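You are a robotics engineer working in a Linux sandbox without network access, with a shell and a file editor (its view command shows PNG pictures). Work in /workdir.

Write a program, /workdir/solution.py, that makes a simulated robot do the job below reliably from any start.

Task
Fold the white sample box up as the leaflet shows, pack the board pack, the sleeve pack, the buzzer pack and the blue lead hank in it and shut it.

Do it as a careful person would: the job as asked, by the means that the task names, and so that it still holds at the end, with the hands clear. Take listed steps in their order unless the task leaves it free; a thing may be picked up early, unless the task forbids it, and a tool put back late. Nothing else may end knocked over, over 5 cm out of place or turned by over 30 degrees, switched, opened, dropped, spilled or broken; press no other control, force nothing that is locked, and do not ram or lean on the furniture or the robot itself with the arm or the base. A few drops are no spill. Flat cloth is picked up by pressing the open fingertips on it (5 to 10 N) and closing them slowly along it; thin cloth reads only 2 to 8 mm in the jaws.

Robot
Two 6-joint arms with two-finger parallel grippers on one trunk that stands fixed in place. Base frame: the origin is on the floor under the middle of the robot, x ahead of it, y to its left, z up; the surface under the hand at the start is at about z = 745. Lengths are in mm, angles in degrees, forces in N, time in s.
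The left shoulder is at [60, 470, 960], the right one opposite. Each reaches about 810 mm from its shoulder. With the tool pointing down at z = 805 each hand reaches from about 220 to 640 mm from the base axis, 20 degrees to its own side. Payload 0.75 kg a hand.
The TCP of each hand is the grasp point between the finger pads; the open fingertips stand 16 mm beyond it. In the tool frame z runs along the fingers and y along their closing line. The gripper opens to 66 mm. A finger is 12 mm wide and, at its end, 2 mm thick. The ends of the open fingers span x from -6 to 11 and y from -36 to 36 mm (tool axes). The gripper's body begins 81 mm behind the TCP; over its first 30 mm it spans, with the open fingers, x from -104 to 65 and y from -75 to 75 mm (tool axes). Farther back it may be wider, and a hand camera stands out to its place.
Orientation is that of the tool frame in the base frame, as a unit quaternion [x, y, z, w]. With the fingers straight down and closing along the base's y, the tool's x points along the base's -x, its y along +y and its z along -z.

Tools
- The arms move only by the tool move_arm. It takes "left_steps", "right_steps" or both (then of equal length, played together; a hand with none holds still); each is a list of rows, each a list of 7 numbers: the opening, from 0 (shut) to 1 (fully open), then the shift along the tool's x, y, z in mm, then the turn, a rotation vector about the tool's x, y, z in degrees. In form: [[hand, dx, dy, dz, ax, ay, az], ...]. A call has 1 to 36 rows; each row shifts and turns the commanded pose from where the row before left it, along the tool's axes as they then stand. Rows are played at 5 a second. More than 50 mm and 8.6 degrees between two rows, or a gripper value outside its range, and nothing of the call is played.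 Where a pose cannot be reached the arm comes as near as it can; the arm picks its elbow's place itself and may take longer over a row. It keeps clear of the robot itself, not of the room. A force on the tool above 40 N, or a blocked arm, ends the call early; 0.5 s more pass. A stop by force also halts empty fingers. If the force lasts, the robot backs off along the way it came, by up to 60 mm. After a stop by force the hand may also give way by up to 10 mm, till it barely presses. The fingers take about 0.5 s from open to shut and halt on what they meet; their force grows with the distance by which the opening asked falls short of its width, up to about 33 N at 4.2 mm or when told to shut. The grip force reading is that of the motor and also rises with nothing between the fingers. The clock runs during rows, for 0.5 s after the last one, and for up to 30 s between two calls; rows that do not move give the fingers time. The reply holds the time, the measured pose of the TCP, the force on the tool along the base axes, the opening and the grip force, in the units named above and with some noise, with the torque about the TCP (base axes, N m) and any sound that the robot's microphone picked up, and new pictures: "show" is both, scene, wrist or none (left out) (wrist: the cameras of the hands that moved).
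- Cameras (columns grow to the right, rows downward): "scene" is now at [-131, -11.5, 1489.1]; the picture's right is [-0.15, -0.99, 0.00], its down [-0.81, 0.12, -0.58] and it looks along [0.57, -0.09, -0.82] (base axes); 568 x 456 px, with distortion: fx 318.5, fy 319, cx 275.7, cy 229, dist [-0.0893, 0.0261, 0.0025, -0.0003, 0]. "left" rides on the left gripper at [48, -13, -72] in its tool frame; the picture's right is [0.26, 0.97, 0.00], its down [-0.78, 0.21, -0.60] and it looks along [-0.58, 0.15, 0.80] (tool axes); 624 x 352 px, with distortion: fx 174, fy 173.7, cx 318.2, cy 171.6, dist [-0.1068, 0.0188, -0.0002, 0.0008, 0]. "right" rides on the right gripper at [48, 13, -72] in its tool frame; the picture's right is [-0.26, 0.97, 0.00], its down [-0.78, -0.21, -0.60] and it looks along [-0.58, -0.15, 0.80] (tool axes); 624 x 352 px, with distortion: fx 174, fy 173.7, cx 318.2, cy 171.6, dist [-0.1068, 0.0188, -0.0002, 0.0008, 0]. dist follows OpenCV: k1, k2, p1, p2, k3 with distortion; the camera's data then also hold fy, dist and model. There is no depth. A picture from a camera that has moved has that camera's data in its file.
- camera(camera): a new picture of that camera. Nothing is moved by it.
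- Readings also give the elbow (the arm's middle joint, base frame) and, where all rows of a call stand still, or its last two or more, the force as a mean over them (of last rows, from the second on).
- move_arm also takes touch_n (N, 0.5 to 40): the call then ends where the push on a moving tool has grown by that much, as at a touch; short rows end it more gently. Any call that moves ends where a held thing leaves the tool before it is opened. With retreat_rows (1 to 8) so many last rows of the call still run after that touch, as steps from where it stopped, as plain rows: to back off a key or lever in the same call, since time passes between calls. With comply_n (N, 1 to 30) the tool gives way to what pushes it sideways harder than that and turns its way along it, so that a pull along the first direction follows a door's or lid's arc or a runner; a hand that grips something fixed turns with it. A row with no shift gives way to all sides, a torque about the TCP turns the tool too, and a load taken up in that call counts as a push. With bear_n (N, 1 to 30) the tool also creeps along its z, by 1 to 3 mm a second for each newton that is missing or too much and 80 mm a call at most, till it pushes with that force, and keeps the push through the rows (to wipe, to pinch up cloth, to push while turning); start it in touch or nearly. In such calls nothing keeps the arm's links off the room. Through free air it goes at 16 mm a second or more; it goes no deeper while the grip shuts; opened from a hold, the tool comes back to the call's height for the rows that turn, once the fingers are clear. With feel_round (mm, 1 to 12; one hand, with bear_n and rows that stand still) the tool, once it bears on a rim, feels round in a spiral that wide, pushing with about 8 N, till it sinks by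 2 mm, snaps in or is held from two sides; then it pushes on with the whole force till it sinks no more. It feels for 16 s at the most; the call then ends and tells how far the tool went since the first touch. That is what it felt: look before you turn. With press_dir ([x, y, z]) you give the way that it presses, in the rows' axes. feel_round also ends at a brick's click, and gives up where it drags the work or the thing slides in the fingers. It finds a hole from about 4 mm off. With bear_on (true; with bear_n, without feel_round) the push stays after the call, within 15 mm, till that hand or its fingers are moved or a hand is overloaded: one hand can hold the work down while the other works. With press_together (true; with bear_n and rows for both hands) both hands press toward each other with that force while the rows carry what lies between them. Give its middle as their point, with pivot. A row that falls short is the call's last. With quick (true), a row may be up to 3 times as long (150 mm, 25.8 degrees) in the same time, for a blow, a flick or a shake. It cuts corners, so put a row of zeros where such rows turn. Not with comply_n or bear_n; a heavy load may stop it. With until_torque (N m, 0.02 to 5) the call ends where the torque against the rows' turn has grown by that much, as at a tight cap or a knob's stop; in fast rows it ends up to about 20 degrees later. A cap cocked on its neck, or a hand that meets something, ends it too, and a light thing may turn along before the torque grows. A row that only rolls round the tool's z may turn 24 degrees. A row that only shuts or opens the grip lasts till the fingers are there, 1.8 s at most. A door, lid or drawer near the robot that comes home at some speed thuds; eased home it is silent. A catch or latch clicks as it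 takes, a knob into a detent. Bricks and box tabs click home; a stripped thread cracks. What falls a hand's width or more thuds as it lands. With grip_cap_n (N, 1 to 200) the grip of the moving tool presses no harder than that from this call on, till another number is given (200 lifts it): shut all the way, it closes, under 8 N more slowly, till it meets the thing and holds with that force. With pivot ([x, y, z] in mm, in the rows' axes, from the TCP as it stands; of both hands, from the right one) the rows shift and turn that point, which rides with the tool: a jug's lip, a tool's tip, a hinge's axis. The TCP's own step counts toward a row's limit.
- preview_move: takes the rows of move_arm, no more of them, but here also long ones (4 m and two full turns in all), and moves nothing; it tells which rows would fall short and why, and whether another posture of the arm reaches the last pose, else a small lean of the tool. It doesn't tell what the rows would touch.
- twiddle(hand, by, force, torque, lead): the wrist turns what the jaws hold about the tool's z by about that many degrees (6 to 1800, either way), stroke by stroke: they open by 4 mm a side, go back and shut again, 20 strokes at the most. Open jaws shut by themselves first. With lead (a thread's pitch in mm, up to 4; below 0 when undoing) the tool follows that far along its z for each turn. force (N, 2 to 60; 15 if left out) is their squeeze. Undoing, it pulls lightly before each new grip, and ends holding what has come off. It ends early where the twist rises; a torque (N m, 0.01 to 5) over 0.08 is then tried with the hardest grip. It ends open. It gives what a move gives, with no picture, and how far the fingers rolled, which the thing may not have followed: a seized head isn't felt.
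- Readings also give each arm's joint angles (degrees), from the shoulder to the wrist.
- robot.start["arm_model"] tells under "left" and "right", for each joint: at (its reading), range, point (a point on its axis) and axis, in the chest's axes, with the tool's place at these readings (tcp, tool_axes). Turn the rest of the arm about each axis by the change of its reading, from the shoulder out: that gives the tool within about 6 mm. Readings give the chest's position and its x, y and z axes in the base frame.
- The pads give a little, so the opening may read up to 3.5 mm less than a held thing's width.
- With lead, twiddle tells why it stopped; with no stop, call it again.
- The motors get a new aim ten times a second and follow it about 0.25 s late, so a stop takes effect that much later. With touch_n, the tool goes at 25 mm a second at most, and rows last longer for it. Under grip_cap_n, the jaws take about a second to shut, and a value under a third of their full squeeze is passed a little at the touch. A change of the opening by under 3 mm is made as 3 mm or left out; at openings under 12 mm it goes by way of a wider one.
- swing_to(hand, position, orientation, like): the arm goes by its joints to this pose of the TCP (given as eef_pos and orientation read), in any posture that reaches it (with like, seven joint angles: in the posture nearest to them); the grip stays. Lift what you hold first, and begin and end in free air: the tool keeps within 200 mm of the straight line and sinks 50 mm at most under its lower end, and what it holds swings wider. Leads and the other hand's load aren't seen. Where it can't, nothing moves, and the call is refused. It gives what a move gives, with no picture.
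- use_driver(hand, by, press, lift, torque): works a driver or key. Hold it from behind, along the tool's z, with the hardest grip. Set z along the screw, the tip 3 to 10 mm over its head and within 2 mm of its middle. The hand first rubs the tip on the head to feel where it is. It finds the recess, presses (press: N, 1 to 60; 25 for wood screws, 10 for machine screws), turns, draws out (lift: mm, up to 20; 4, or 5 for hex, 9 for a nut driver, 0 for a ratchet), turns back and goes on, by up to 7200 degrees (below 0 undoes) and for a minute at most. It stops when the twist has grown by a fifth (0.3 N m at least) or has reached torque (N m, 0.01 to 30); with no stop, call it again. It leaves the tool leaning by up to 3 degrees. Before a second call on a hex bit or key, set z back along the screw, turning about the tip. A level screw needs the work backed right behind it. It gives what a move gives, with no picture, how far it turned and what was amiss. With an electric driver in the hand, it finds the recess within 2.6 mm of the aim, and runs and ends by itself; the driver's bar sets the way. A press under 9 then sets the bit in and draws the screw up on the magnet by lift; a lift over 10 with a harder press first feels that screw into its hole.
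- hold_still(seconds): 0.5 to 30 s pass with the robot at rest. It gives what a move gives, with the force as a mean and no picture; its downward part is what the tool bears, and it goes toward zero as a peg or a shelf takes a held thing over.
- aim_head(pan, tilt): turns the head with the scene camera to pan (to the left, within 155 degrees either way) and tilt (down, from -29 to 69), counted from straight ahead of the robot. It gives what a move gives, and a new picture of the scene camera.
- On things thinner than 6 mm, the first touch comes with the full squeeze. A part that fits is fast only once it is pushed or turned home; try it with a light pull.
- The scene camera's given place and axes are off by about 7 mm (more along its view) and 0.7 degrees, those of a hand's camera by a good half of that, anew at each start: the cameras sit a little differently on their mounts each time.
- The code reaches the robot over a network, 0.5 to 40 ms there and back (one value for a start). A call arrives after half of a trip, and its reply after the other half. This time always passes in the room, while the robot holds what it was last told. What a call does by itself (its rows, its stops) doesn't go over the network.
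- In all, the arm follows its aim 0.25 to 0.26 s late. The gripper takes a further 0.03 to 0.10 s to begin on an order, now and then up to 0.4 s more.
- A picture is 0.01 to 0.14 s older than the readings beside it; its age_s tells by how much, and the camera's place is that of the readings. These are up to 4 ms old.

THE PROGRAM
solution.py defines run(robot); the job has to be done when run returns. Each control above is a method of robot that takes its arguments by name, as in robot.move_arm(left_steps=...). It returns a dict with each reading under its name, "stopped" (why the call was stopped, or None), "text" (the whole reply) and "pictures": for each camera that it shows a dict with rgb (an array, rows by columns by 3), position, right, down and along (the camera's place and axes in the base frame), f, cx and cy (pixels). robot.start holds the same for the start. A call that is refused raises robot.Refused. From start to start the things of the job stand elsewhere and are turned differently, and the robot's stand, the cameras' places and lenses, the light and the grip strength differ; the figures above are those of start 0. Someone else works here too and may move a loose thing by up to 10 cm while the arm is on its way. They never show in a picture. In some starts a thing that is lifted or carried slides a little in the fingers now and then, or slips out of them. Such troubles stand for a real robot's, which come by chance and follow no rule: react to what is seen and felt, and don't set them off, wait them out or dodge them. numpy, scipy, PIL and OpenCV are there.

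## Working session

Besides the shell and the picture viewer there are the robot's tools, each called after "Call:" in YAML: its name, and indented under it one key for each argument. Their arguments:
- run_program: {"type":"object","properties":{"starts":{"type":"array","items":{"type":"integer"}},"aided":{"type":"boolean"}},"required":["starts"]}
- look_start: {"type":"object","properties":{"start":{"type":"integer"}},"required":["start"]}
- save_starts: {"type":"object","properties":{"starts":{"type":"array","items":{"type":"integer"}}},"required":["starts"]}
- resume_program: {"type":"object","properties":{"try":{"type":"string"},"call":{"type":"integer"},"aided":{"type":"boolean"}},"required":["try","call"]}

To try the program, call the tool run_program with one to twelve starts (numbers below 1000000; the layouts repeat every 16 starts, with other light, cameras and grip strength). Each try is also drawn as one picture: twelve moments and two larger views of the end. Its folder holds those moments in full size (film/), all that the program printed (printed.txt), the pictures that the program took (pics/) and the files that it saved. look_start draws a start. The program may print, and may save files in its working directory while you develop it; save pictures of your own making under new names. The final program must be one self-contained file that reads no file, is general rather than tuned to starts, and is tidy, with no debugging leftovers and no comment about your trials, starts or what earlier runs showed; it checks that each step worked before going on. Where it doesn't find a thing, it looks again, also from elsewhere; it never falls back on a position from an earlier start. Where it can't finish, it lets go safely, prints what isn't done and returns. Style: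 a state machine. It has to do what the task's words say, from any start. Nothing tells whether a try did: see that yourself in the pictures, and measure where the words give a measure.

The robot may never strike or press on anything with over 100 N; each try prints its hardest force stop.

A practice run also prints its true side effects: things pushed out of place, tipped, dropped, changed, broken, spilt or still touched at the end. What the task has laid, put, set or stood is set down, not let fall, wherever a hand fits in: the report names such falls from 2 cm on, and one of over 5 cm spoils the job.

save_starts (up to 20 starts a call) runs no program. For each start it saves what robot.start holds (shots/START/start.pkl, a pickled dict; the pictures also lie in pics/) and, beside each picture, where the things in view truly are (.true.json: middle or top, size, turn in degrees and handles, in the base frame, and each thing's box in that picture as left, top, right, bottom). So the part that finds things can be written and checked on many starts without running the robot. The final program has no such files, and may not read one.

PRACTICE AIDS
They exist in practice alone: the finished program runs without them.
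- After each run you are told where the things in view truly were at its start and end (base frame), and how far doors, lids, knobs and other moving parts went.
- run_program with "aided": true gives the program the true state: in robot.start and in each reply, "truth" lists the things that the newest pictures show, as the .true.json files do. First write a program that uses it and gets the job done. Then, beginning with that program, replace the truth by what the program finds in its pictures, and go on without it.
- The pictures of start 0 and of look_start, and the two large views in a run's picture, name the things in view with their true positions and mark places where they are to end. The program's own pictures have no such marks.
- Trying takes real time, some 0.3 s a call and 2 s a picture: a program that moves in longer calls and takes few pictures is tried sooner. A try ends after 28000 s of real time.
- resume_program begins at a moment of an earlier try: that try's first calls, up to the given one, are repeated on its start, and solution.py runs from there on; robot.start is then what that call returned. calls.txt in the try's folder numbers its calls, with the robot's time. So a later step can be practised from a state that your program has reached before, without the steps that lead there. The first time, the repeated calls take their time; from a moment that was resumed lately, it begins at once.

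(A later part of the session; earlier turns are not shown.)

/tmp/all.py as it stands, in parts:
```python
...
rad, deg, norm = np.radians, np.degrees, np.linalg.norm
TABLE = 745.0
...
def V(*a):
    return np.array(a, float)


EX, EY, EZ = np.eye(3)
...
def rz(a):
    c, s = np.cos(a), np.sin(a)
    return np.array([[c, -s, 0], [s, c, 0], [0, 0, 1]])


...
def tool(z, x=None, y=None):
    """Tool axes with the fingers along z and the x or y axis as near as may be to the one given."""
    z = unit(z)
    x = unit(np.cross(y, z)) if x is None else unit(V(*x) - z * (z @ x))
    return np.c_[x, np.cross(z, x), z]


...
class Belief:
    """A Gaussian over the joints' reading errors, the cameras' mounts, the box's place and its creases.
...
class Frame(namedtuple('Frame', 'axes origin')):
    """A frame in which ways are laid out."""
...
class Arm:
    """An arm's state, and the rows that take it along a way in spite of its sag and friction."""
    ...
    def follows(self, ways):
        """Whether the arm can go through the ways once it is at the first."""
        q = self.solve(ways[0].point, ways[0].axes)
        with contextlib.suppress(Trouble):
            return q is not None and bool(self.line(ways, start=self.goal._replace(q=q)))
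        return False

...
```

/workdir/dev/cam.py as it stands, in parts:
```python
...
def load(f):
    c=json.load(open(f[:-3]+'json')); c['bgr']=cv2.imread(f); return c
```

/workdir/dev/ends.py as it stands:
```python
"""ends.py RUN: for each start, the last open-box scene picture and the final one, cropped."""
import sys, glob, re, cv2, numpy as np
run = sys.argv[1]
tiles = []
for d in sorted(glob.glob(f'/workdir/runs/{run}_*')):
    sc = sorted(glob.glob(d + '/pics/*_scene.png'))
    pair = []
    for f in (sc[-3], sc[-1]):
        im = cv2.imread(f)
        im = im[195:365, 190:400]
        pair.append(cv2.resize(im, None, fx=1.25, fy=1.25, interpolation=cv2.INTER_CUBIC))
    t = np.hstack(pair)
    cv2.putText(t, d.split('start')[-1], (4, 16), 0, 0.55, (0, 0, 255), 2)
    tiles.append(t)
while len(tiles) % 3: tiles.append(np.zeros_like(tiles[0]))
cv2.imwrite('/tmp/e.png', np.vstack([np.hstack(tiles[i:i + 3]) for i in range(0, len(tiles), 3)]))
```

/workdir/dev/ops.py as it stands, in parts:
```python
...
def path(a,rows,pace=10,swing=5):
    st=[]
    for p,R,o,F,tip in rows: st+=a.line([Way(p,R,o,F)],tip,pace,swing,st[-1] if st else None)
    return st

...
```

View /tmp/e.png

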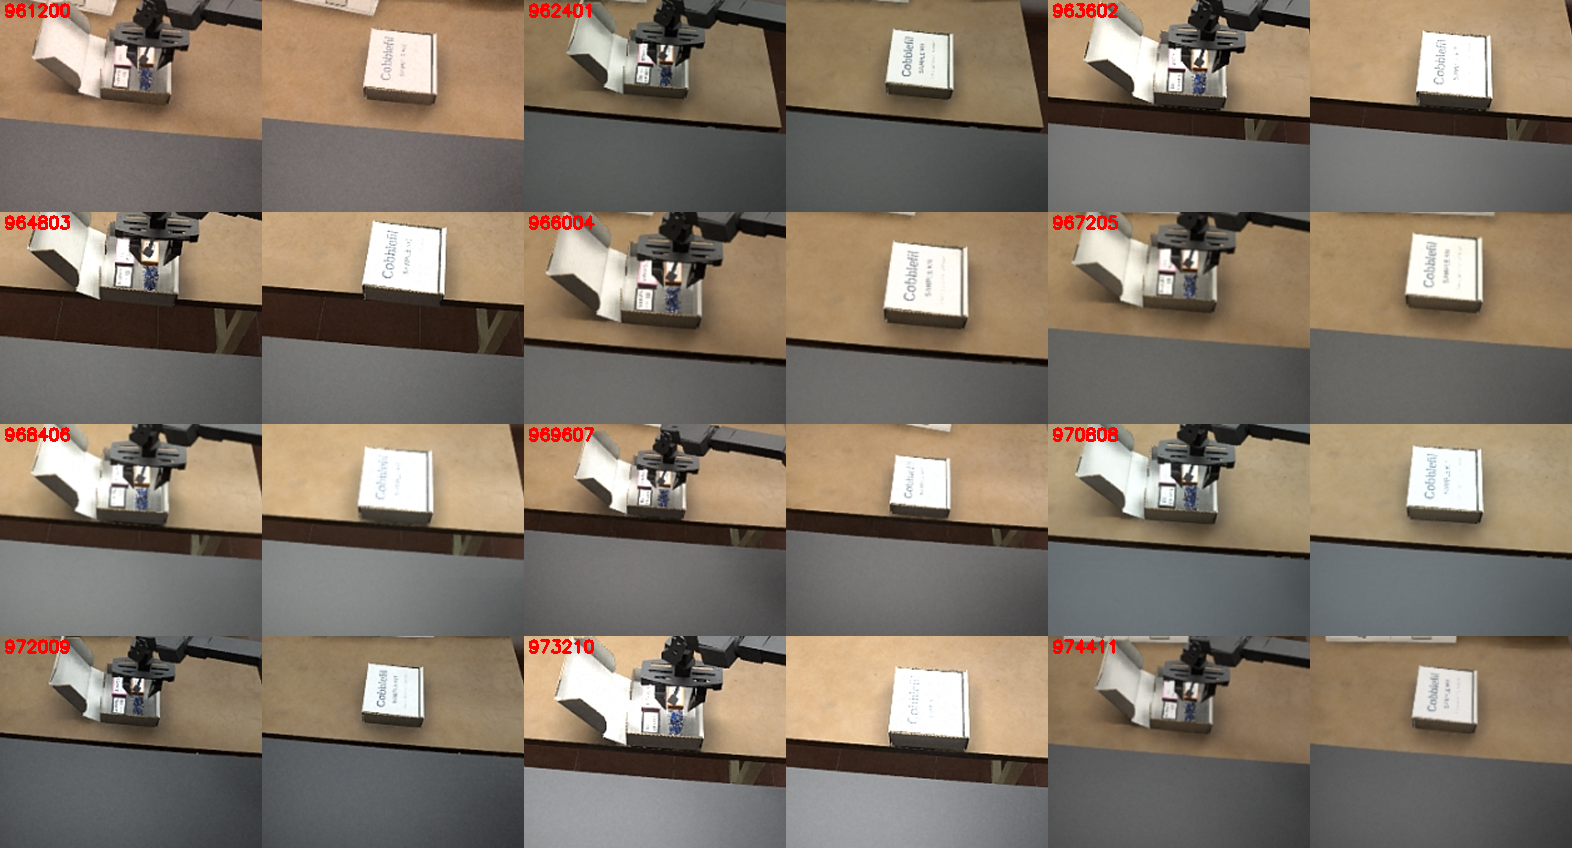

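Call:
run_program:
  starts: [975612,976813,978014,979215,980412,981613,982814,984015,985203,986409]
  aided: false

```text
start 975612: the program ran to its end; ended at 829 s after 320 calls; force stops 0; side effects: none; picture: runs/123_start975612/film.png
truly, at the start (base frame, mm): white sample box middle [400.0, 238.0, 746.0], turned -30.0 degrees; board pack middle [374.0, -273.0, 755.0], turned -55.0 degrees; white sample box inside top [401.0, 239.0, 748.0], turned -30.0 degrees; sleeve pack middle [303.0, -136.0, 754.0], turned 107.0 degrees; buzzer pack middle [630.0, -167.0, 754.0], turned 74.0 degrees; blue lead hank middle [383.0, -21.0, 755.0], turned 103.0 degrees; white sample box front wall middle [347.0, 147.0, 746.0], turned to -0.0 degrees (shut 90.0, open 0.0); white sample box wall top middle [332.0, 122.0, 746.0], turned to -0.0 degrees (shut 90.0, open 0.0); white sample box inner wall middle [318.0, 98.0, 746.0], turned to -0.0 degrees (shut 90.0, open 0.0); white sample box left front ear middle [250.0, 204.0, 746.0], turned to -0.0 degrees (shut 90.0, open 0.0); white sample box left side middle [303.0, 294.0, 746.0], turned to -0.0 degrees (shut 90.0, open 0.0); white sample box right front ear middle [444.0, 90.0, 746.0], turned to -0.0 degrees (shut 90.0, open 0.0); white sample box right side middle [497.0, 181.0, 746.0], turned to 0.0 degrees (shut 90.0, open 0.0); white sample box back wall middle [453.0, 328.0, 746.0], turned to -0.0 degrees (shut 90.0, open 0.0); white sample box left back ear middle [356.0, 384.0, 746.0], turned to 0.0 degrees (shut 90.0, open 0.0); white sample box right back ear middle [550.0, 271.0, 746.0], turned to 0.0 degrees (shut 90.0, open 0.0)
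truly, at the end (base frame, mm): white sample box middle [380.0, -26.0, 746.0], turned -1.0 degrees; board pack middle [414.0, 3.0, 758.0], turned -1.0 degrees; white sample box inside top [380.0, -24.0, 748.0], turned -1.0 degrees; sleeve pack middle [346.0, 4.0, 757.0], turned 179.0 degrees; buzzer pack middle [424.0, -51.0, 757.0], turned -1.0 degrees; blue lead hank middle [349.0, -52.0, 758.0], turned 180.0 degrees; white sample box wall top middle [379.0, -102.0, 797.0], turned to 91.0 degrees (shut 90.0, open 0.0); white sample box left front ear middle [322.0, -101.0, 772.0], turned to 89.6 degrees (shut 90.0, open 0.0); white sample box front wall middle [379.0, -105.0, 772.0], turned to 89.4 degrees (shut 90.0, open 0.0); white sample box inner wall middle [379.0, -98.0, 772.0], turned to 88.2 degrees (shut 90.0, open 0.0); white sample box left back ear middle [324.0, 51.0, 772.0], turned to 89.5 degrees (shut 90.0, open 0.0); white sample box back wall middle [382.0, 54.0, 772.0], turned to 87.7 degrees (shut 90.0, open 0.0)
truly, parts that move: white sample box front wall turns from 90 (shut) to 0 (open) degrees: -0 at the start, -3.6 to 90 on the way, 89.4 at the end; white sample box wall top turns from 90 (shut) to 0 (open) degrees: -0 at the start, -0.2 to 91.2 on the way, 91 at the end; white sample box inner wall turns from 90 (shut) to 0 (open) degrees: -0 at the start, -0 to 111.4 on the way, 88.2 at the end; white sample box left front ear turns from 90 (shut) to 0 (open) degrees: -0 at the start, -55.4 to 141 on the way, 89.6 at the end; white sample box left side turns from 90 (shut) to 0 (open) degrees: -0 at the start, -0 to 153.7 on the way, 89.7 at the end; white sample box right front ear turns from 90 (shut) to 0 (open) degrees: -0 at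 the start, -48.1 to 147.9 on the way, 89.6 at the end; white sample box right side turns from 90 (shut) to 0 (open) degrees: 0 at the start, 0 to 151.7 on the way, 90 at the end; white sample box back wall turns from 90 (shut) to 0 (open) degrees: -0 at the start, -0.8 to 90.5 on the way, 87.7 at the end

start 976813: the program ran to its end; ended at 874 s after 345 calls; force stops 0; side effects: none; picture: runs/123_start976813/film.png
truly, at the start (base frame, mm): white sample box middle [486.0, 340.0, 746.0], turned 13.0 degrees; board pack middle [460.0, -228.0, 755.0], turned 62.0 degrees; white sample box inside top [486.0, 341.0, 748.0], turned 13.0 degrees; sleeve pack middle [437.0, 85.0, 754.0], turned 168.0 degrees; buzzer pack middle [609.0, -79.0, 754.0], turned 88.0 degrees; blue lead hank middle [470.0, -88.0, 755.0], turned -127.0 degrees; white sample box left front ear middle [401.0, 212.0, 746.0], turned to -0.0 degrees (shut 90.0, open 0.0); white sample box left side middle [377.0, 314.0, 746.0], turned to 0.0 degrees (shut 90.0, open 0.0); white sample box front wall middle [510.0, 238.0, 746.0], turned to -0.0 degrees (shut 90.0, open 0.0); white sample box wall top middle [517.0, 210.0, 746.0], turned to -0.0 degrees (shut 90.0, open 0.0); white sample box inner wall middle [523.0, 182.0, 746.0], turned to -0.0 degrees (shut 90.0, open 0.0); white sample box left back ear middle [353.0, 416.0, 746.0], turned to 0.0 degrees (shut 90.0, open 0.0); white sample box right front ear middle [619.0, 263.0, 746.0], turned to -0.0 degrees (shut 90.0, open 0.0); white sample box back wall middle [462.0, 442.0, 746.0], turned to -0.0 degrees (shut 90.0, open 0.0); white sample box right side middle [595.0, 366.0, 746.0], turned to -0.0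 degrees (shut 90.0, open 0.0); white sample box left lid wing middle [339.0, 518.0, 746.0], turned to 0.0 degrees (shut 90.0, open 0.0)
truly, at the end (base frame, mm): white sample box middle [404.0, -25.0, 746.0], turned -1.0 degrees; board pack middle [431.0, 8.0, 758.0], turned 0.0 degrees; white sample box inside top [404.0, -23.0, 748.0], turned -1.0 degrees; sleeve pack middle [365.0, 7.0, 757.0], turned 179.0 degrees; buzzer pack middle [440.0, -51.0, 757.0], turned 0.0 degrees; blue lead hank middle [371.0, -50.0, 758.0], turned 179.0 degrees; white sample box wall top middle [403.0, -101.0, 797.0], turned to 90.6 degrees (shut 90.0, open 0.0); white sample box left front ear middle [345.0, -99.0, 772.0], turned to 89.6 degrees (shut 90.0, open 0.0); white sample box front wall middle [403.0, -104.0, 772.0], turned to 89.4 degrees (shut 90.0, open 0.0); white sample box inner wall middle [403.0, -97.0, 772.0], turned to 88.6 degrees (shut 90.0, open 0.0); white sample box left back ear middle [348.0, 52.0, 772.0], turned to 89.5 degrees (shut 90.0, open 0.0); white sample box back wall middle [406.0, 55.0, 772.0], turned to 88.8 degrees (shut 90.0, open 0.0)
truly, parts that move: white sample box left front ear turns from 90 (shut) to 0 (open) degrees: -0 at the start, -47.1 to 141.3 on the way, 89.6 at the end; white sample box left side turns from 90 (shut) to 0 (open) degrees: 0 at the start, 0 to 153 on the way, 89.6 at the end; white sample box front wall turns from 90 (shut) to 0 (open) degrees: -0 at the start, -2.8 to 90.4 on the way, 89.4 at the end; white sample box wall top turns from 90 (shut) to 0 (open) degrees: -0 at the start, -0.2 to 90.9 on the way, 90.6 at the end; white sample box inner wall turns from 90 (shut) to 0 (open) degrees: -0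 at the start, -0.1 to 109.8 on the way, 88.6 at the end; white sample box left back ear turns from 90 (shut) to 0 (open) degrees: 0 at the start, -47.6 to 144.1 on the way, 89.5 at the end; white sample box right front ear turns from 90 (shut) to 0 (open) degrees: -0 at the start, -44.7 to 148.2 on the way, 89.6 at the end; white sample box back wall turns from 90 (shut) to 0 (open) degrees: -0 at the start, -1.2 to 90.5 on the way, 88.8 at the end

start 978014: the program ran to its end; ended at 843 s after 328 calls; force stops 0; side effects: none; picture: runs/123_start978014/film.png
truly, at the start (base frame, mm): white sample box middle [408.0, 213.0, 746.0], turned 19.0 degrees; board pack middle [346.0, -65.0, 755.0], turned 40.0 degrees; white sample box inside top [407.0, 214.0, 748.0], turned 19.0 degrees; sleeve pack middle [315.0, -219.0, 754.0], turned 60.0 degrees; buzzer pack middle [470.0, -30.0, 754.0], turned -132.0 degrees; blue lead hank middle [409.0, -230.0, 755.0], turned -105.0 degrees; white sample box left front ear middle [336.0, 77.0, 746.0], turned to -0.0 degrees (shut 90.0, open 0.0); white sample box left side middle [301.0, 176.0, 746.0], turned to -0.0 degrees (shut 90.0, open 0.0); white sample box front wall middle [441.0, 113.0, 746.0], turned to -0.0 degrees (shut 90.0, open 0.0); white sample box wall top middle [451.0, 86.0, 746.0], turned to -0.0 degrees (shut 90.0, open 0.0); white sample box inner wall middle [460.0, 59.0, 746.0], turned to -0.0 degrees (shut 90.0, open 0.0); white sample box left back ear middle [268.0, 275.0, 746.0], turned to 0.0 degrees (shut 90.0, open 0.0); white sample box back wall middle [374.0, 312.0, 746.0], turned to -0.0 degrees (shut 90.0, open 0.0); white sample box right front ear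 middle [548.0, 149.0, 746.0], turned to -0.0 degrees (shut 90.0, open 0.0); white sample box right side middle [514.0, 249.0, 746.0], turned to -0.0 degrees (shut 90.0, open 0.0); white sample box left lid wing middle [244.0, 376.0, 746.0], turned to 0.0 degrees (shut 90.0, open 0.0)
truly, at the end (base frame, mm): white sample box middle [377.0, -15.0, 746.0], turned -1.0 degrees; board pack middle [410.0, 18.0, 758.0], turned -2.0 degrees; white sample box inside top [377.0, -13.0, 748.0], turned -1.0 degrees; sleeve pack middle [340.0, 17.0, 757.0], turned 1.0 degrees; buzzer pack middle [416.0, -42.0, 757.0], turned 179.0 degrees; blue lead hank middle [344.0, -36.0, 758.0], turned 179.0 degrees; white sample box wall top middle [376.0, -91.0, 797.0], turned to 90.8 degrees (shut 90.0, open 0.0); white sample box left front ear middle [319.0, -90.0, 772.0], turned to 89.6 degrees (shut 90.0, open 0.0); white sample box front wall middle [376.0, -94.0, 772.0], turned to 89.4 degrees (shut 90.0, open 0.0); white sample box inner wall middle [376.0, -87.0, 772.0], turned to 88.4 degrees (shut 90.0, open 0.0); white sample box lid flap middle [376.0, -82.0, 773.0], turned to 86.1 degrees (shut 90.0, open 0.0); white sample box right front ear middle [433.0, -91.0, 772.0], turned to 89.6 degrees (shut 90.0, open 0.0); white sample box left back ear middle [320.0, 62.0, 772.0], turned to 89.5 degrees (shut 90.0, open 0.0); white sample box back wall middle [378.0, 66.0, 772.0], turned to 87.6 degrees (shut 90.0, open 0.0); leaflet middle [668.0, 285.0, 878.0], turned -82.0 degrees; white sample box right back ear middle [436.0, 60.0, 772.0], turned to 89.4 degrees (shut 90.0, open 0.0)
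truly, parts that move: white sample box left front ear turns from 90 (shut) to 0 (open) degrees: -0 at the start, -47.6 to 142.7 on the way, 89.6 at the end; white sample box left side turns from 90 (shut) to 0 (open) degrees: -0 at the start, -0 to 153.2 on the way, 89.8 at the end; white sample box front wall turns from 90 (shut) to 0 (open) degrees: -0 at the start, -1.7 to 90.5 on the way, 89.4 at the end; white sample box wall top turns from 90 (shut) to 0 (open) degrees: -0 at the start, -0.2 to 91.1 on the way, 90.8 at the end; white sample box inner wall turns from 90 (shut) to 0 (open) degrees: -0 at the start, -0 to 110.6 on the way, 88.4 at the end; white sample box left back ear turns from 90 (shut) to 0 (open) degrees: 0 at the start, -48 to 143.1 on the way, 89.5 at the end; white sample box back wall turns from 90 (shut) to 0 (open) degrees: -0 at the start, -1.3 to 90.5 on the way, 87.6 at the end; white sample box right front ear turns from 90 (shut) to 0 (open) degrees: -0 at the start, -49.7 to 147.5 on the way, 89.6 at the end

start 979215: the program ran to its end; ended at 845 s after 329 calls; force stops 0; side effects: none; picture: runs/123_start979215/film.png
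truly, at the start (base frame, mm): white sample box middle [452.0, 112.0, 746.0], turned 4.0 degrees; board pack middle [315.0, -329.0, 755.0], turned 121.0 degrees; white sample box inside top [452.0, 114.0, 748.0], turned 4.0 degrees; sleeve pack middle [332.0, -136.0, 754.0], turned 131.0 degrees; buzzer pack middle [436.0, -151.0, 754.0], turned -129.0 degrees; blue lead hank middle [548.0, -141.0, 755.0], turned 2.0 degrees; white sample box left side middle [340.0, 105.0, 746.0], turned to 0.0 degrees (shut 90.0, open 0.0); white sample box left front ear middle [347.0, 1.0, 746.0], turned to -0.0 degrees (shut 90.0, open 0.0); white sample box inner wall middle [462.0, -49.0, 746.0], turned to -0.0 degrees (shut 90.0, open 0.0); white sample box left back ear middle [334.0, 209.0, 746.0], turned to 0.0 degrees (shut 90.0, open 0.0); white sample box wall top middle [461.0, -21.0, 746.0], turned to -0.0 degrees (shut 90.0, open 0.0); white sample box front wall middle [459.0, 8.0, 746.0], turned to -0.0 degrees (shut 90.0, open 0.0); small label carton middle [775.0, -290.0, 795.0], turned -89.0 degrees; white sample box back wall middle [446.0, 217.0, 746.0], turned to -0.0 degrees (shut 90.0, open 0.0); white sample box left lid wing middle [338.0, 313.0, 746.0], turned to 0.0 degrees (shut 90.0, open 0.0); white sample box right front ear middle [571.0, 15.0, 746.0], turned to -0.0 degrees (shut 90.0, open 0.0)
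truly, at the end (base frame, mm): white sample box middle [373.0, -20.0, 746.0], turned -1.0 degrees; board pack middle [407.0, 10.0, 758.0], turned 180.0 degrees; white sample box inside top [373.0, -18.0, 748.0], turned -1.0 degrees; sleeve pack middle [339.0, 8.0, 757.0], turned 179.0 degrees; buzzer pack middle [413.0, -45.0, 757.0], turned 180.0 degrees; blue lead hank middle [344.0, -46.0, 758.0], turned 0.0 degrees; white sample box wall top middle [372.0, -96.0, 798.0], turned to 89.7 degrees (shut 90.0, open 0.0); white sample box left front ear middle [315.0, -95.0, 772.0], turned to 89.6 degrees (shut 90.0, open 0.0); white sample box front wall middle [372.0, -99.0, 772.0], turned to 89.4 degrees (shut 90.0, open 0.0); white sample box inner wall middle [372.0, -92.0, 772.0], turned to 89.5 degrees (shut 90.0, open 0.0); white sample box left back ear middle [317.0, 57.0, 772.0], turned to 89.5 degrees (shut 90.0, open 0.0); white sample box back wall middle [375.0, 60.0, 772.0], turned to 87.7 degrees (shut 90.0, open 0.0); white sample box right back ear middle [433.0, 55.0, 772.0], turned to 89.5 degrees (shut 90.0, open 0.0)
truly, parts that move: white sample box left side turns from 90 (shut) to 0 (open) degrees: 0 at the start, 0 to 154.2 on the way, 89.9 at the end; white sample box left front ear turns from 90 (shut) to 0 (open) degrees: -0 at the start, -56.5 to 143.7 on the way, 89.6 at the end; white sample box inner wall turns from 90 (shut) to 0 (open) degrees: -0 at the start, -0.1 to 111.6 on the way, 89.5 at the end; white sample box left back ear turns from 90 (shut) to 0 (open) degrees: 0 at the start, -56.5 to 145.3 on the way, 89.5 at the end; white sample box wall top turns from 90 (shut) to 0 (open) degrees: -0 at the start, -0.2 to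 89.9 on the way, 89.7 at the end; white sample box front wall turns from 90 (shut) to 0 (open) degrees: -0 at the start, -1.9 to 90.1 on the way, 89.4 at the end; white sample box back wall turns from 90 (shut) to 0 (open) degrees: -0 at the start, -0.4 to 90.5 on the way, 87.7 at the end; white sample box left lid wing turns from 90 (shut) to 0 (open) degrees: 0 at the start, -1.3 to 155.8 on the way, 91.9 at the end

start 980412: the program ran to its end; ended at 846 s after 324 calls; force stops 0; side effects: none; picture: runs/123_start980412/film.png
truly, at the start (base frame, mm): white sample box middle [400.0, 238.0, 746.0], turned -30.0 degrees; board pack middle [374.0, -273.0, 755.0], turned -55.0 degrees; white sample box inside top [401.0, 239.0, 748.0], turned -30.0 degrees; sleeve pack middle [303.0, -136.0, 754.0], turned 107.0 degrees; buzzer pack middle [630.0, -166.0, 754.0], turned 74.0 degrees; blue lead hank middle [383.0, -21.0, 755.0], turned 103.0 degrees; white sample box front wall middle [347.0, 147.0, 746.0], turned to -0.0 degrees (shut 90.0, open 0.0); white sample box wall top middle [332.0, 122.0, 746.0], turned to -0.0 degrees (shut 90.0, open 0.0); white sample box inner wall middle [318.0, 98.0, 746.0], turned to -0.0 degrees (shut 90.0, open 0.0); white sample box left front ear middle [250.0, 204.0, 746.0], turned to -0.0 degrees (shut 90.0, open 0.0); white sample box right front ear middle [444.0, 90.0, 746.0], turned to -0.0 degrees (shut 90.0, open 0.0); white sample box left side middle [303.0, 294.0, 746.0], turned to -0.0 degrees (shut 90.0, open 0.0); white sample box right side middle [497.0, 181.0, 746.0], turned to 0.0 degrees (shut 90.0, open 0.0); white sample box back wall middle [453.0, 328.0, 746.0], turned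 to -0.0 degrees (shut 90.0, open 0.0); white sample box left back ear middle [356.0, 384.0, 746.0], turned to 0.0 degrees (shut 90.0, open 0.0); white sample box right back ear middle [549.0, 271.0, 746.0], turned to 0.0 degrees (shut 90.0, open 0.0)
truly, at the end (base frame, mm): white sample box middle [379.0, -22.0, 746.0], turned 0.0 degrees; board pack middle [412.0, 14.0, 758.0], turned 1.0 degrees; white sample box inside top [379.0, -21.0, 748.0], turned 0.0 degrees; sleeve pack middle [344.0, 9.0, 757.0], turned -180.0 degrees; buzzer pack middle [418.0, -43.0, 757.0], turned -2.0 degrees; blue lead hank middle [347.0, -49.0, 758.0], turned 180.0 degrees; white sample box wall top middle [379.0, -98.0, 797.0], turned to 90.7 degrees (shut 90.0, open 0.0); white sample box left front ear middle [321.0, -98.0, 772.0], turned to 89.6 degrees (shut 90.0, open 0.0); white sample box front wall middle [379.0, -102.0, 772.0], turned to 89.4 degrees (shut 90.0, open 0.0); white sample box inner wall middle [379.0, -95.0, 772.0], turned to 88.5 degrees (shut 90.0, open 0.0); white sample box left back ear middle [322.0, 54.0, 772.0], turned to 89.4 degrees (shut 90.0, open 0.0); white sample box back wall middle [380.0, 58.0, 772.0], turned to 87.6 degrees (shut 90.0, open 0.0)
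truly, parts that move: white sample box front wall turns from 90 (shut) to 0 (open) degrees: -0 at the start, -3.1 to 90.3 on the way, 89.4 at the end; white sample box wall top turns from 90 (shut) to 0 (open) degrees: -0 at the start, -0.2 to 91.1 on the way, 90.7 at the end; white sample box inner wall turns from 90 (shut) to 0 (open) degrees: -0 at the start, -0 to 113.9 on the way, 88.5 at the end; white sample box left front ear turns from 90 (shut) to 0 (open) degrees: -0 at the start, -54.3 to 141.4 on the way, 89.6 at the end; white sample box right front ear turns from 90 (shut) to 0 (open) degrees: -0 at the start, -41.6 to 148 on the way, 89.6 at the end; white sample box left side turns from 90 (shut) to 0 (open) degrees: -0 at the start, -0 to 153.4 on the way, 89.6 at the end; white sample box right side turns from 90 (shut) to 0 (open) degrees: 0 at the start, 0 to 149.9 on the way, 90 at the end; white sample box back wall turns from 90 (shut) to 0 (open) degrees: -0 at the start, -0.6 to 90.5 on the way, 87.6 at the end

start 981613: the program ran to its end; ended at 860 s after 338 calls; force stops 0; side effects: none; picture: runs/123_start981613/film.png
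truly, at the start (base frame, mm): white sample box middle [486.0, 340.0, 746.0], turned 13.0 degrees; board pack middle [460.0, -228.0, 755.0], turned 62.0 degrees; white sample box inside top [486.0, 341.0, 748.0], turned 13.0 degrees; sleeve pack middle [437.0, 85.0, 754.0], turned 168.0 degrees; buzzer pack middle [609.0, -79.0, 754.0], turned 88.0 degrees; blue lead hank middle [470.0, -88.0, 755.0], turned -127.0 degrees; white sample box left front ear middle [401.0, 212.0, 746.0], turned to -0.0 degrees (shut 90.0, open 0.0); white sample box left side middle [377.0, 314.0, 746.0], turned to 0.0 degrees (shut 90.0, open 0.0); white sample box wall top middle [517.0, 210.0, 746.0], turned to -0.0 degrees (shut 90.0, open 0.0); white sample box inner wall middle [523.0, 182.0, 746.0], turned to -0.0 degrees (shut 90.0, open 0.0); white sample box front wall middle [510.0, 238.0, 746.0], turned to -0.0 degrees (shut 90.0, open 0.0); white sample box left back ear middle [353.0, 416.0, 746.0], turned to 0.0 degrees (shut 90.0, open 0.0); white sample box right front ear middle [619.0, 263.0, 746.0], turned to -0.0 degrees (shut 90.0, open 0.0); white sample box back wall middle [462.0, 442.0, 746.0], turned to -0.0 degrees (shut 90.0, open 0.0)
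truly, at the end (base frame, mm): white sample box middle [400.0, -24.0, 746.0], turned -1.0 degrees; board pack middle [426.0, 8.0, 758.0], turned -1.0 degrees; white sample box inside top [400.0, -22.0, 748.0], turned -1.0 degrees; sleeve pack middle [361.0, 7.0, 757.0], turned 177.0 degrees; buzzer pack middle [438.0, -49.0, 757.0], turned -1.0 degrees; white sample box wall top middle [398.0, -100.0, 798.0], turned to 90.4 degrees (shut 90.0, open 0.0); white sample box left front ear middle [341.0, -99.0, 772.0], turned to 89.6 degrees (shut 90.0, open 0.0); white sample box front wall middle [398.0, -103.0, 772.0], turned to 89.4 degrees (shut 90.0, open 0.0); white sample box inner wall middle [398.0, -96.0, 772.0], turned to 88.8 degrees (shut 90.0, open 0.0); white sample box right front ear middle [455.0, -101.0, 772.0], turned to 89.6 degrees (shut 90.0, open 0.0); white sample box left back ear middle [343.0, 53.0, 772.0], turned to 89.5 degrees (shut 90.0, open 0.0); white sample box back wall middle [401.0, 56.0, 772.0], turned to 87.6 degrees (shut 90.0, open 0.0)
truly, parts that move: white sample box left front ear turns from 90 (shut) to 0 (open) degrees: -0 at the start, -38.4 to 142.1 on the way, 89.6 at the end; white sample box left side turns from 90 (shut) to 0 (open) degrees: 0 at the start, 0 to 150.8 on the way, 89.7 at the end; white sample box wall top turns from 90 (shut) to 0 (open) degrees: -0 at the start, -0.2 to 90.7 on the way, 90.4 at the end; white sample box inner wall turns from 90 (shut) to 0 (open) degrees: -0 at the start, -0 to 110.8 on the way, 88.8 at the end; white sample box front wall turns from 90 (shut) to 0 (open) degrees: -0 at the start, -1.8 to 90.5 on the way, 89.4 at the end; white sample box left back ear turns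 from 90 (shut) to 0 (open) degrees: 0 at the start, -38.8 to 144.2 on the way, 89.5 at the end; white sample box right front ear turns from 90 (shut) to 0 (open) degrees: -0 at the start, -49.7 to 147.6 on the way, 89.6 at the end; white sample box back wall turns from 90 (shut) to 0 (open) degrees: -0 at the start, -1.1 to 90.5 on the way, 87.6 at the end

start 982814: the program ran to its end; ended at 869 s after 345 calls; force stops 1, the hardest at 40 N; side effects: none; picture: runs/123_start982814/film.png
truly, at the start (base frame, mm): white sample box middle [408.0, 213.0, 746.0], turned 19.0 degrees; board pack middle [346.0, -65.0, 755.0], turned 40.0 degrees; white sample box inside top [407.0, 214.0, 748.0], turned 19.0 degrees; sleeve pack middle [315.0, -219.0, 754.0], turned 60.0 degrees; buzzer pack middle [470.0, -30.0, 754.0], turned -132.0 degrees; blue lead hank middle [409.0, -230.0, 755.0], turned -105.0 degrees; white sample box left front ear middle [336.0, 77.0, 746.0], turned to -0.0 degrees (shut 90.0, open 0.0); white sample box left side middle [301.0, 176.0, 746.0], turned to -0.0 degrees (shut 90.0, open 0.0); white sample box front wall middle [441.0, 113.0, 746.0], turned to -0.0 degrees (shut 90.0, open 0.0); white sample box wall top middle [451.0, 86.0, 746.0], turned to -0.0 degrees (shut 90.0, open 0.0); white sample box inner wall middle [460.0, 59.0, 746.0], turned to -0.0 degrees (shut 90.0, open 0.0); white sample box left back ear middle [268.0, 275.0, 746.0], turned to 0.0 degrees (shut 90.0, open 0.0); white sample box back wall middle [374.0, 312.0, 746.0], turned to -0.0 degrees (shut 90.0, open 0.0); white sample box right front ear middle [548.0, 149.0, 746.0], turned to -0.0 degrees (shut 90.0, open 0.0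); white sample box right side middle [514.0, 249.0, 746.0], turned to -0.0 degrees (shut 90.0, open 0.0); white sample box right back ear middle [480.0, 348.0, 746.0], turned to 0.0 degrees (shut 90.0, open 0.0)
truly, at the end (base frame, mm): white sample box middle [377.0, -20.0, 746.0], turned -1.0 degrees; board pack middle [408.0, 8.0, 758.0], turned -2.0 degrees; white sample box inside top [377.0, -18.0, 748.0], turned -1.0 degrees; sleeve pack middle [339.0, 12.0, 757.0], turned -1.0 degrees; buzzer pack middle [416.0, -47.0, 757.0], turned 179.0 degrees; blue lead hank middle [345.0, -44.0, 758.0], turned 178.0 degrees; white sample box wall top middle [376.0, -96.0, 798.0], turned to 90.3 degrees (shut 90.0, open 0.0); white sample box left front ear middle [318.0, -95.0, 772.0], turned to 89.6 degrees (shut 90.0, open 0.0); white sample box front wall middle [376.0, -99.0, 772.0], turned to 89.4 degrees (shut 90.0, open 0.0); white sample box inner wall middle [376.0, -92.0, 772.0], turned to 88.9 degrees (shut 90.0, open 0.0); white sample box left back ear middle [321.0, 57.0, 772.0], turned to 89.5 degrees (shut 90.0, open 0.0); white sample box back wall middle [379.0, 60.0, 772.0], turned to 88.4 degrees (shut 90.0, open 0.0); leaflet middle [678.0, 287.0, 878.0], turned -80.0 degrees
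truly, parts that move: white sample box left front ear turns from 90 (shut) to 0 (open) degrees: -0 at the start, -53.1 to 142 on the way, 89.6 at the end; white sample box left side turns from 90 (shut) to 0 (open) degrees: -0 at the start, -0 to 153.1 on the way, 89.6 at the end; white sample box front wall turns from 90 (shut) to 0 (open) degrees: -0 at the start, -1.9 to 90.3 on the way, 89.4 at the end; white sample box wall top turns from 90 (shut) to 0 (open) degrees: -0 at the start, -0.2 to 90.5 on the way, 90.3 at the end; white sample box inner wall turns from 90 (shut) to 0 (open) degrees: -0 at the start, -0 to 111.5 on the way, 88.9 at the end; white sample box left back ear turns from 90 (shut) to 0 (open) degrees: 0 at the start, -53.1 to 143.7 on the way, 89.5 at the end; white sample box back wall turns from 90 (shut) to 0 (open) degrees: -0 at the start, -0.8 to 90.5 on the way, 88.4 at the end; white sample box right front ear turns from 90 (shut) to 0 (open) degrees: -0 at the start, -44.6 to 148.8 on the way, 89.6 at the end
sides: a move ended early: stopped in row 5 (left hand): the force on the tool passed its limit at 40 N (the readings are from after the stop); the commanded pose is now the measured one

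start 984015: the program ran to its end; ended at 843 s after 329 calls; force stops 0; side effects: none; picture: runs/123_start984015/film.png
truly, at the start (base frame, mm): white sample box middle [452.0, 112.0, 746.0], turned 4.0 degrees; board pack middle [315.0, -329.0, 755.0], turned 121.0 degrees; white sample box inside top [452.0, 114.0, 748.0], turned 4.0 degrees; sleeve pack middle [332.0, -136.0, 754.0], turned 131.0 degrees; buzzer pack middle [436.0, -151.0, 754.0], turned -129.0 degrees; blue lead hank middle [548.0, -141.0, 755.0], turned 2.0 degrees; white sample box left side middle [340.0, 105.0, 746.0], turned to 0.0 degrees (shut 90.0, open 0.0); white sample box left front ear middle [347.0, 1.0, 746.0], turned to -0.0 degrees (shut 90.0, open 0.0); white sample box inner wall middle [462.0, -49.0, 746.0], turned to -0.0 degrees (shut 90.0, open 0.0); white sample box left back ear middle [334.0, 209.0, 746.0], turned to 0.0 degrees (shut 90.0, open 0.0); white sample box wall top middle [461.0, -21.0, 746.0], turned to -0.0 degrees (shut 90.0, open 0.0); white sample box front wall middle [459.0, 8.0, 746.0], turned to -0.0 degrees (shut 90.0, open 0.0); white sample box back wall middle [446.0, 217.0, 746.0], turned to -0.0 degrees (shut 90.0, open 0.0); white sample box left lid wing middle [338.0, 313.0, 746.0], turned to 0.0 degrees (shut 90.0, open 0.0); white sample box right front ear middle [571.0, 15.0, 746.0], turned to -0.0 degrees (shut 90.0, open 0.0); white sample box right side middle [564.0, 120.0, 746.0], turned to 0.0 degrees (shut 90.0, open 0.0)
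truly, at the end (base frame, mm): white sample box middle [374.0, -22.0, 746.0], turned -1.0 degrees; board pack middle [408.0, 8.0, 758.0], turned 179.0 degrees; white sample box inside top [374.0, -20.0, 748.0], turned -1.0 degrees; sleeve pack middle [338.0, 10.0, 757.0], turned 177.0 degrees; buzzer pack middle [413.0, -47.0, 757.0], turned 180.0 degrees; blue lead hank middle [342.0, -49.0, 758.0], turned 0.0 degrees; white sample box wall top middle [373.0, -98.0, 797.0], turned to 91.0 degrees (shut 90.0, open 0.0); white sample box left front ear middle [315.0, -97.0, 772.0], turned to 89.6 degrees (shut 90.0, open 0.0); white sample box front wall middle [373.0, -101.0, 772.0], turned to 89.4 degrees (shut 90.0, open 0.0); white sample box inner wall middle [373.0, -94.0, 772.0], turned to 88.2 degrees (shut 90.0, open 0.0); white sample box right front ear middle [430.0, -99.0, 772.0], turned to 89.6 degrees (shut 90.0, open 0.0); white sample box left back ear middle [316.0, 55.0, 772.0], turned to 89.5 degrees (shut 90.0, open 0.0); white sample box back wall middle [375.0, 58.0, 772.0], turned to 87.7 degrees (shut 90.0, open 0.0)
truly, parts that move: white sample box left side turns from 90 (shut) to 0 (open) degrees: 0 at the start, 0 to 154.3 on the way, 89.6 at the end; white sample box left front ear turns from 90 (shut) to 0 (open) degrees: -0 at the start, -57.3 to 141.3 on the way, 89.6 at the end; white sample box inner wall turns from 90 (shut) to 0 (open) degrees: -0 at the start, -0.1 to 111.6 on the way, 88.2 at the end; white sample box left back ear turns from 90 (shut) to 0 (open) degrees: 0 at the start, -57.2 to 144.6 on the way, 89.5 at the end; white sample box wall top turns from 90 (shut) to 0 (open) degrees: -0 at the start, -0.2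 to 91.3 on the way, 91 at the end; white sample box front wall turns from 90 (shut) to 0 (open) degrees: -0 at the start, -3 to 90.2 on the way, 89.4 at the end; white sample box back wall turns from 90 (shut) to 0 (open) degrees: -0 at the start, -1 to 90.5 on the way, 87.7 at the end; white sample box left lid wing turns from 90 (shut) to 0 (open) degrees: 0 at the start, -1.6 to 155.9 on the way, 92.3 at the end

start 985203: the program ran to its end; ended at 884 s after 358 calls; force stops 1, the hardest at 40 N; side effects: none; picture: runs/123_start985203/film.png
truly, at the start (base frame, mm): white sample box middle [496.0, 202.0, 746.0], turned -4.0 degrees; board pack middle [576.0, -38.0, 755.0], turned -151.0 degrees; white sample box inside top [496.0, 203.0, 748.0], turned -4.0 degrees; sleeve pack middle [391.0, -178.0, 754.0], turned 65.0 degrees; buzzer pack middle [554.0, -271.0, 754.0], turned 6.0 degrees; blue lead hank middle [474.0, -107.0, 755.0], turned 128.0 degrees; white sample box left front ear middle [377.0, 105.0, 746.0], turned to -0.0 degrees (shut 90.0, open 0.0); white sample box left side middle [384.0, 210.0, 746.0], turned to -0.0 degrees (shut 90.0, open 0.0); white sample box front wall middle [488.0, 97.0, 746.0], turned to -0.0 degrees (shut 90.0, open 0.0); white sample box wall top middle [486.0, 68.0, 746.0], turned to -0.0 degrees (shut 90.0, open 0.0); white sample box inner wall middle [484.0, 40.0, 746.0], turned to -0.0 degrees (shut 90.0, open 0.0); white sample box left back ear middle [392.0, 314.0, 746.0], turned to 0.0 degrees (shut 90.0, open 0.0); white sample box back wall middle [503.0, 306.0, 746.0], turned to -0.0 degrees (shut 90.0, open 0.0); white sample box right front ear middle [600.0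, 89.0, 746.0], turned to -0.0 degrees (shut 90.0, open 0.0); white sample box right side middle [608.0, 194.0, 746.0], turned to -0.0 degrees (shut 90.0, open 0.0); white sample box left lid wing middle [409.0, 416.0, 746.0], turned to 0.0 degrees (shut 90.0, open 0.0)
truly, at the end (base frame, mm): white sample box middle [405.0, -27.0, 746.0], turned -2.0 degrees; board pack middle [437.0, 3.0, 758.0], turned 178.0 degrees; white sample box inside top [405.0, -25.0, 748.0], turned -2.0 degrees; sleeve pack middle [367.0, 6.0, 757.0], turned -2.0 degrees; buzzer pack middle [446.0, -52.0, 757.0], turned 0.0 degrees; blue lead hank middle [373.0, -52.0, 758.0], turned 180.0 degrees; white sample box wall top middle [403.0, -103.0, 798.0], turned to 89.3 degrees (shut 90.0, open 0.0); white sample box left front ear middle [346.0, -101.0, 772.0], turned to 89.6 degrees (shut 90.0, open 0.0); white sample box front wall middle [403.0, -106.0, 772.0], turned to 89.4 degrees (shut 90.0, open 0.0); white sample box inner wall middle [403.0, -99.0, 772.0], turned to 89.9 degrees (shut 90.0, open 0.0); white sample box left back ear middle [349.0, 51.0, 772.0], turned to 89.5 degrees (shut 90.0, open 0.0); white sample box back wall middle [407.0, 53.0, 772.0], turned to 87.7 degrees (shut 90.0, open 0.0)
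truly, parts that move: white sample box left front ear turns from 90 (shut) to 0 (open) degrees: -0 at the start, -54.5 to 142.3 on the way, 89.6 at the end; white sample box left side turns from 90 (shut) to 0 (open) degrees: -0 at the start, -0 to 153.4 on the way, 89.7 at the end; white sample box front wall turns from 90 (shut) to 0 (open) degrees: -0 at the start, -3.7 to 90.4 on the way, 89.4 at the end; white sample box wall top turns from 90 (shut) to 0 (open) degrees: -0 at the start, -0.2 to 89.6 on the way, 89.3 at the end; white sample box inner wall turns from 90 (shut) to 0 (open) degrees: -0 at the start, -0.1 to 109.8 on the way, 89.9 at the end; white sample box left back ear turns from 90 (shut) to 0 (open) degrees: 0 at the start, -54.4 to 143.4 on the way, 89.5 at the end; white sample box back wall turns from 90 (shut) to 0 (open) degrees: -0 at the start, -0.8 to 90.5 on the way, 87.7 at the end; white sample box right front ear turns from 90 (shut) to 0 (open) degrees: -0 at the start, -45.6 to 147.3 on the way, 89.6 at the end
sides: a move ended early: stopped in row 1 (left hand): the force on the tool passed its limit at 40 N (the readings are from after the stop); the commanded pose is now the measured one
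ears: the left arm does not reach the right front ear
ears: the left arm does not reach the right front ear
ears: the left arm does not reach the right front ear

start 986409: the program ran to its end; ended at 800 s after 307 calls; force stops 0; side effects: none; picture: runs/123_start986409/film.png
truly, at the start (base frame, mm): white sample box middle [397.0, 111.0, 746.0], turned 10.0 degrees; board pack middle [413.0, -224.0, 755.0], turned -66.0 degrees; white sample box inside top [397.0, 112.0, 748.0], turned 10.0 degrees; sleeve pack middle [294.0, -170.0, 754.0], turned -55.0 degrees; buzzer pack middle [607.0, -235.0, 754.0], turned 80.0 degrees; blue lead hank middle [438.0, -137.0, 755.0], turned 149.0 degrees; white sample box left side middle [287.0, 90.0, 746.0], turned to -0.0 degrees (shut 90.0, open 0.0); white sample box front wall middle [416.0, 8.0, 746.0], turned to -0.0 degrees (shut 90.0, open 0.0); white sample box left front ear middle [306.0, -13.0, 746.0], turned to -0.0 degrees (shut 90.0, open 0.0); white sample box wall top middle [421.0, -21.0, 746.0], turned to -0.0 degrees (shut 90.0, open 0.0); white sample box inner wall middle [426.0, -49.0, 746.0], turned to -0.0 degrees (shut 90.0, open 0.0); white sample box back wall middle [378.0, 214.0, 746.0], turned to -0.0 degrees (shut 90.0, open 0.0); white sample box left back ear middle [268.0, 193.0, 746.0], turned to 0.0 degrees (shut 90.0, open 0.0); white sample box right side middle [507.0, 131.0, 746.0], turned to -0.0 degrees (shut 90.0, open 0.0); white sample box right front ear middle [526.0, 28.0, 746.0], turned to -0.0 degrees (shut 90.0, open 0.0); white sample box right back ear middle [488.0, 234.0, 746.0], turned to 0.0 degrees (shut 90.0, open 0.0)
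truly, at the end (base frame, mm): white sample box middle [376.0, -23.0, 746.0], turned -1.0 degrees; board pack middle [408.0, 5.0, 758.0], turned -2.0 degrees; white sample box inside top [377.0, -22.0, 748.0], turned -1.0 degrees; sleeve pack middle [339.0, 7.0, 757.0], turned 0.0 degrees; blue lead hank middle [344.0, -49.0, 758.0], turned 180.0 degrees; white sample box wall top middle [375.0, -99.0, 797.0], turned to 91.7 degrees (shut 90.0, open 0.0); white sample box left front ear middle [318.0, -98.0, 772.0], turned to 89.6 degrees (shut 90.0, open 0.0); white sample box front wall middle [375.0, -103.0, 772.0], turned to 89.4 degrees (shut 90.0, open 0.0); white sample box inner wall middle [375.0, -96.0, 772.0], turned to 87.5 degrees (shut 90.0, open 0.0); white sample box left back ear middle [320.0, 53.0, 772.0], turned to 89.5 degrees (shut 90.0, open 0.0); white sample box back wall middle [378.0, 57.0, 772.0], turned to 87.7 degrees (shut 90.0, open 0.0)
truly, parts that move: white sample box left side turns from 90 (shut) to 0 (open) degrees: -0 at the start, -0 to 149.7 on the way, 89.7 at the end; white sample box front wall turns from 90 (shut) to 0 (open) degrees: -0 at the start, -4.2 to 90.3 on the way, 89.4 at the end; white sample box left front ear turns from 90 (shut) to 0 (open) degrees: -0 at the start, -34.2 to 140.4 on the way, 89.6 at the end; white sample box wall top turns from 90 (shut) to 0 (open) degrees: -0 at the start, -0.2 to 91.8 on the way, 91.7 at the end; white sample box inner wall turns from 90 (shut) to 0 (open) degrees: -0 at the start, -0 to 111.7 on the way, 87.5 at the end; white sample box back wall turns from 90 (shut) to 0 (open) degrees: -0 at the start, -1.2 to 90.5 on the way, 87.7 at the end; white sample box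 left back ear turns from 90 (shut) to 0 (open) degrees: 0 at the start, -34.7 to 144.2 on the way, 89.5 at the end; white sample box right side turns from 90 (shut) to 0 (open) degrees: -0 at the start, -0 to 152.2 on the way, 89.9 at the end
```

```bash
cd /workdir && python3 dev/ends.py 123; cmp solution.py dev/built_ctx17a.py && echo same
```

```text
same
```

View /tmp/e.png

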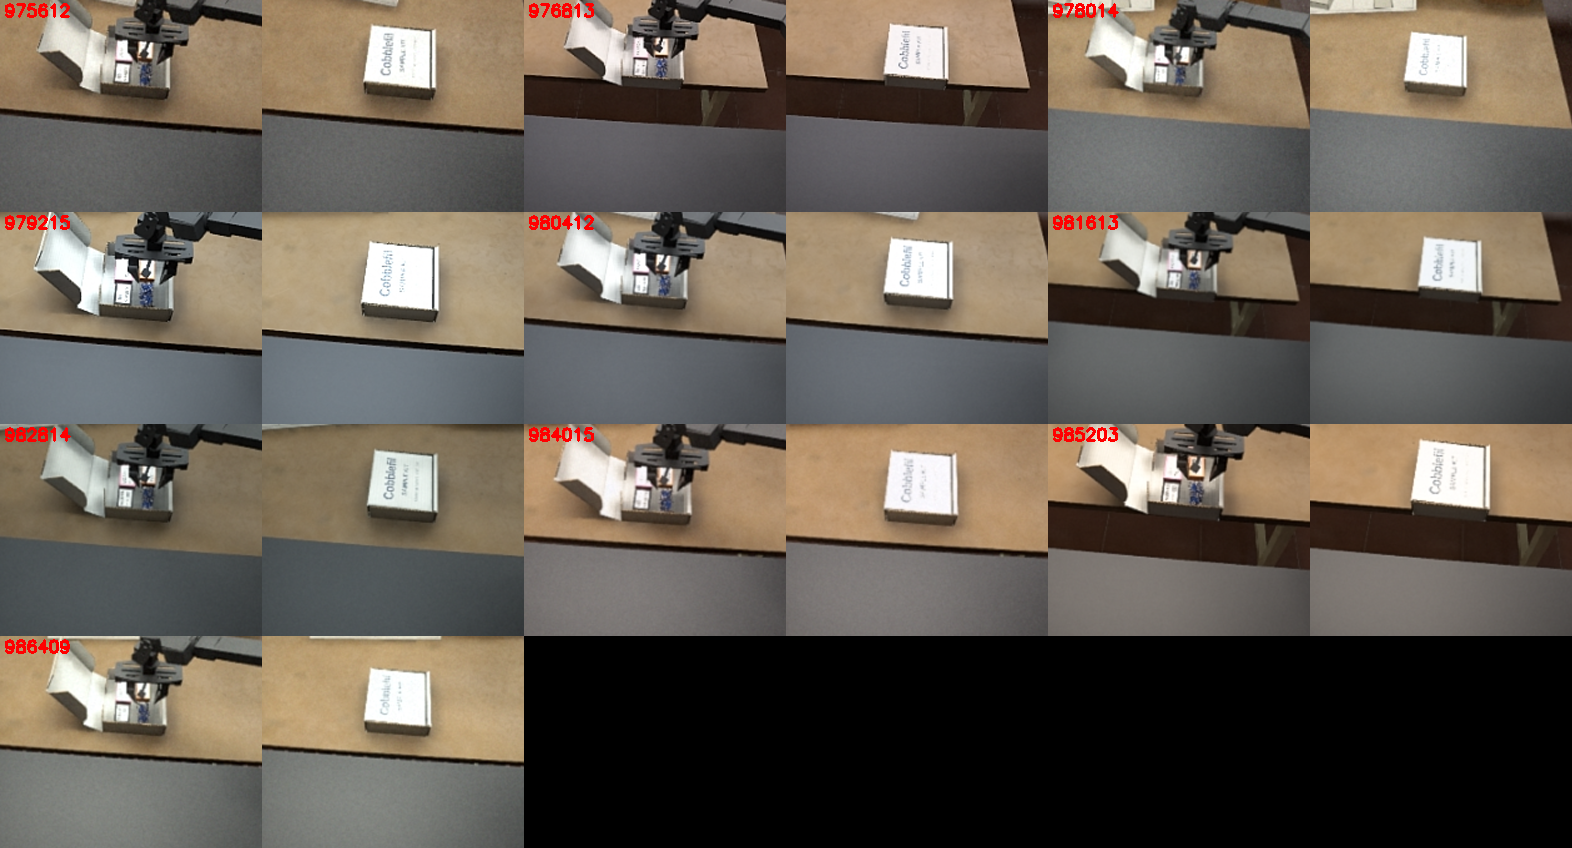

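```bash
cd /workdir && cat > /tmp/reach.py <<'EOF'
import sys; sys.path.insert(0,'/workdir/dev')
from h import *
import pickle
st=pickle.load(open(sorted(glob.glob('/workdir/shots/*/start.pkl'))[0],'rb'))
b=Belief(); arm=Arm('left',b,st)
def ok(x,y,yaw,s,e):
    box=Frame(rz(rad(yaw)),V(x,y,TABLE))
    for flip in (-1,1):
        def way(angle):
            out=V(-s*np.sin(rad(angle)),e*np.cos(rad(angle)),0)
            return box.way(V(86.5*s,75.8*e,28)+out*(37.5+5.5*flip),tool(-EZ,x=flip*out),None)
        if arm.follows([way(a) for a in range(-15,156,10)]): return str((flip+3)//2)
    return '.'
xs=range(360,460,10)
print('   x',*xs)
for yaw in (-6,0,6):
  for y in (170,185,200,215,230):
    print(yaw,y,' | '.join(''.join(ok(x,y,yaw,s,e) for x in xs) for s,e in ((1,-1),(1,1),(-1,-1),(-1,1))))
EOF
python3 /tmp/reach.py; grep -n "aim_head" runs/123_start985203/calls.txt | head -12 | cut -c1-80
```

```text
   x 360 370 380 390 400 410 420 430 440 450
-6 170 2222...... | 2222222222 | 1111111111 | 1111111111
-6 185 222222.... | 2222222222 | 1111111111 | 1111111111
-6 200 2222222... | 2222222222 | 1111111111 | 1111111111
-6 215 22222222.. | 2222222222 | 1111111111 | 1111111111
-6 230 222222222. | 2222222222 | 1111111111 | 1111111111
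0 170 2222...... | 2222222222 | 1111111111 | 1111111111
0 185 22222..... | 2222222222 | 1111111111 | 1111111111
0 200 222222.... | 2222222222 | 1111111111 | 1111111111
0 215 22222222.. | 2222222222 | 1111111111 | 1111111111
0 230 222222222. | 2222222222 | 1111111111 | 1111111111
6 170 2222...... | 2222222222 | 1111111111 | 1111111111
6 185 22222..... | 2222222222 | 1111111111 | 1111111111
6 200 222222.... | 2222222222 | 1111111111 | 1111111111
6 215 2222222... | 2222222222 | 1111111111 | 1111111111
6 230 22222222.. | 2222222222 | 1111111111 | 1111111111
2:2 4.0 s aim_head
3:3 6.1 s aim_head
27:27 67.4 s aim_head
51:51 115.1 s aim_head
71:71 153.0 s aim_head
148:148 378.4 s aim_head
160:160 398.6 s aim_head
172:172 419.1 s aim_head
358:358 884.1 s aim_head
```

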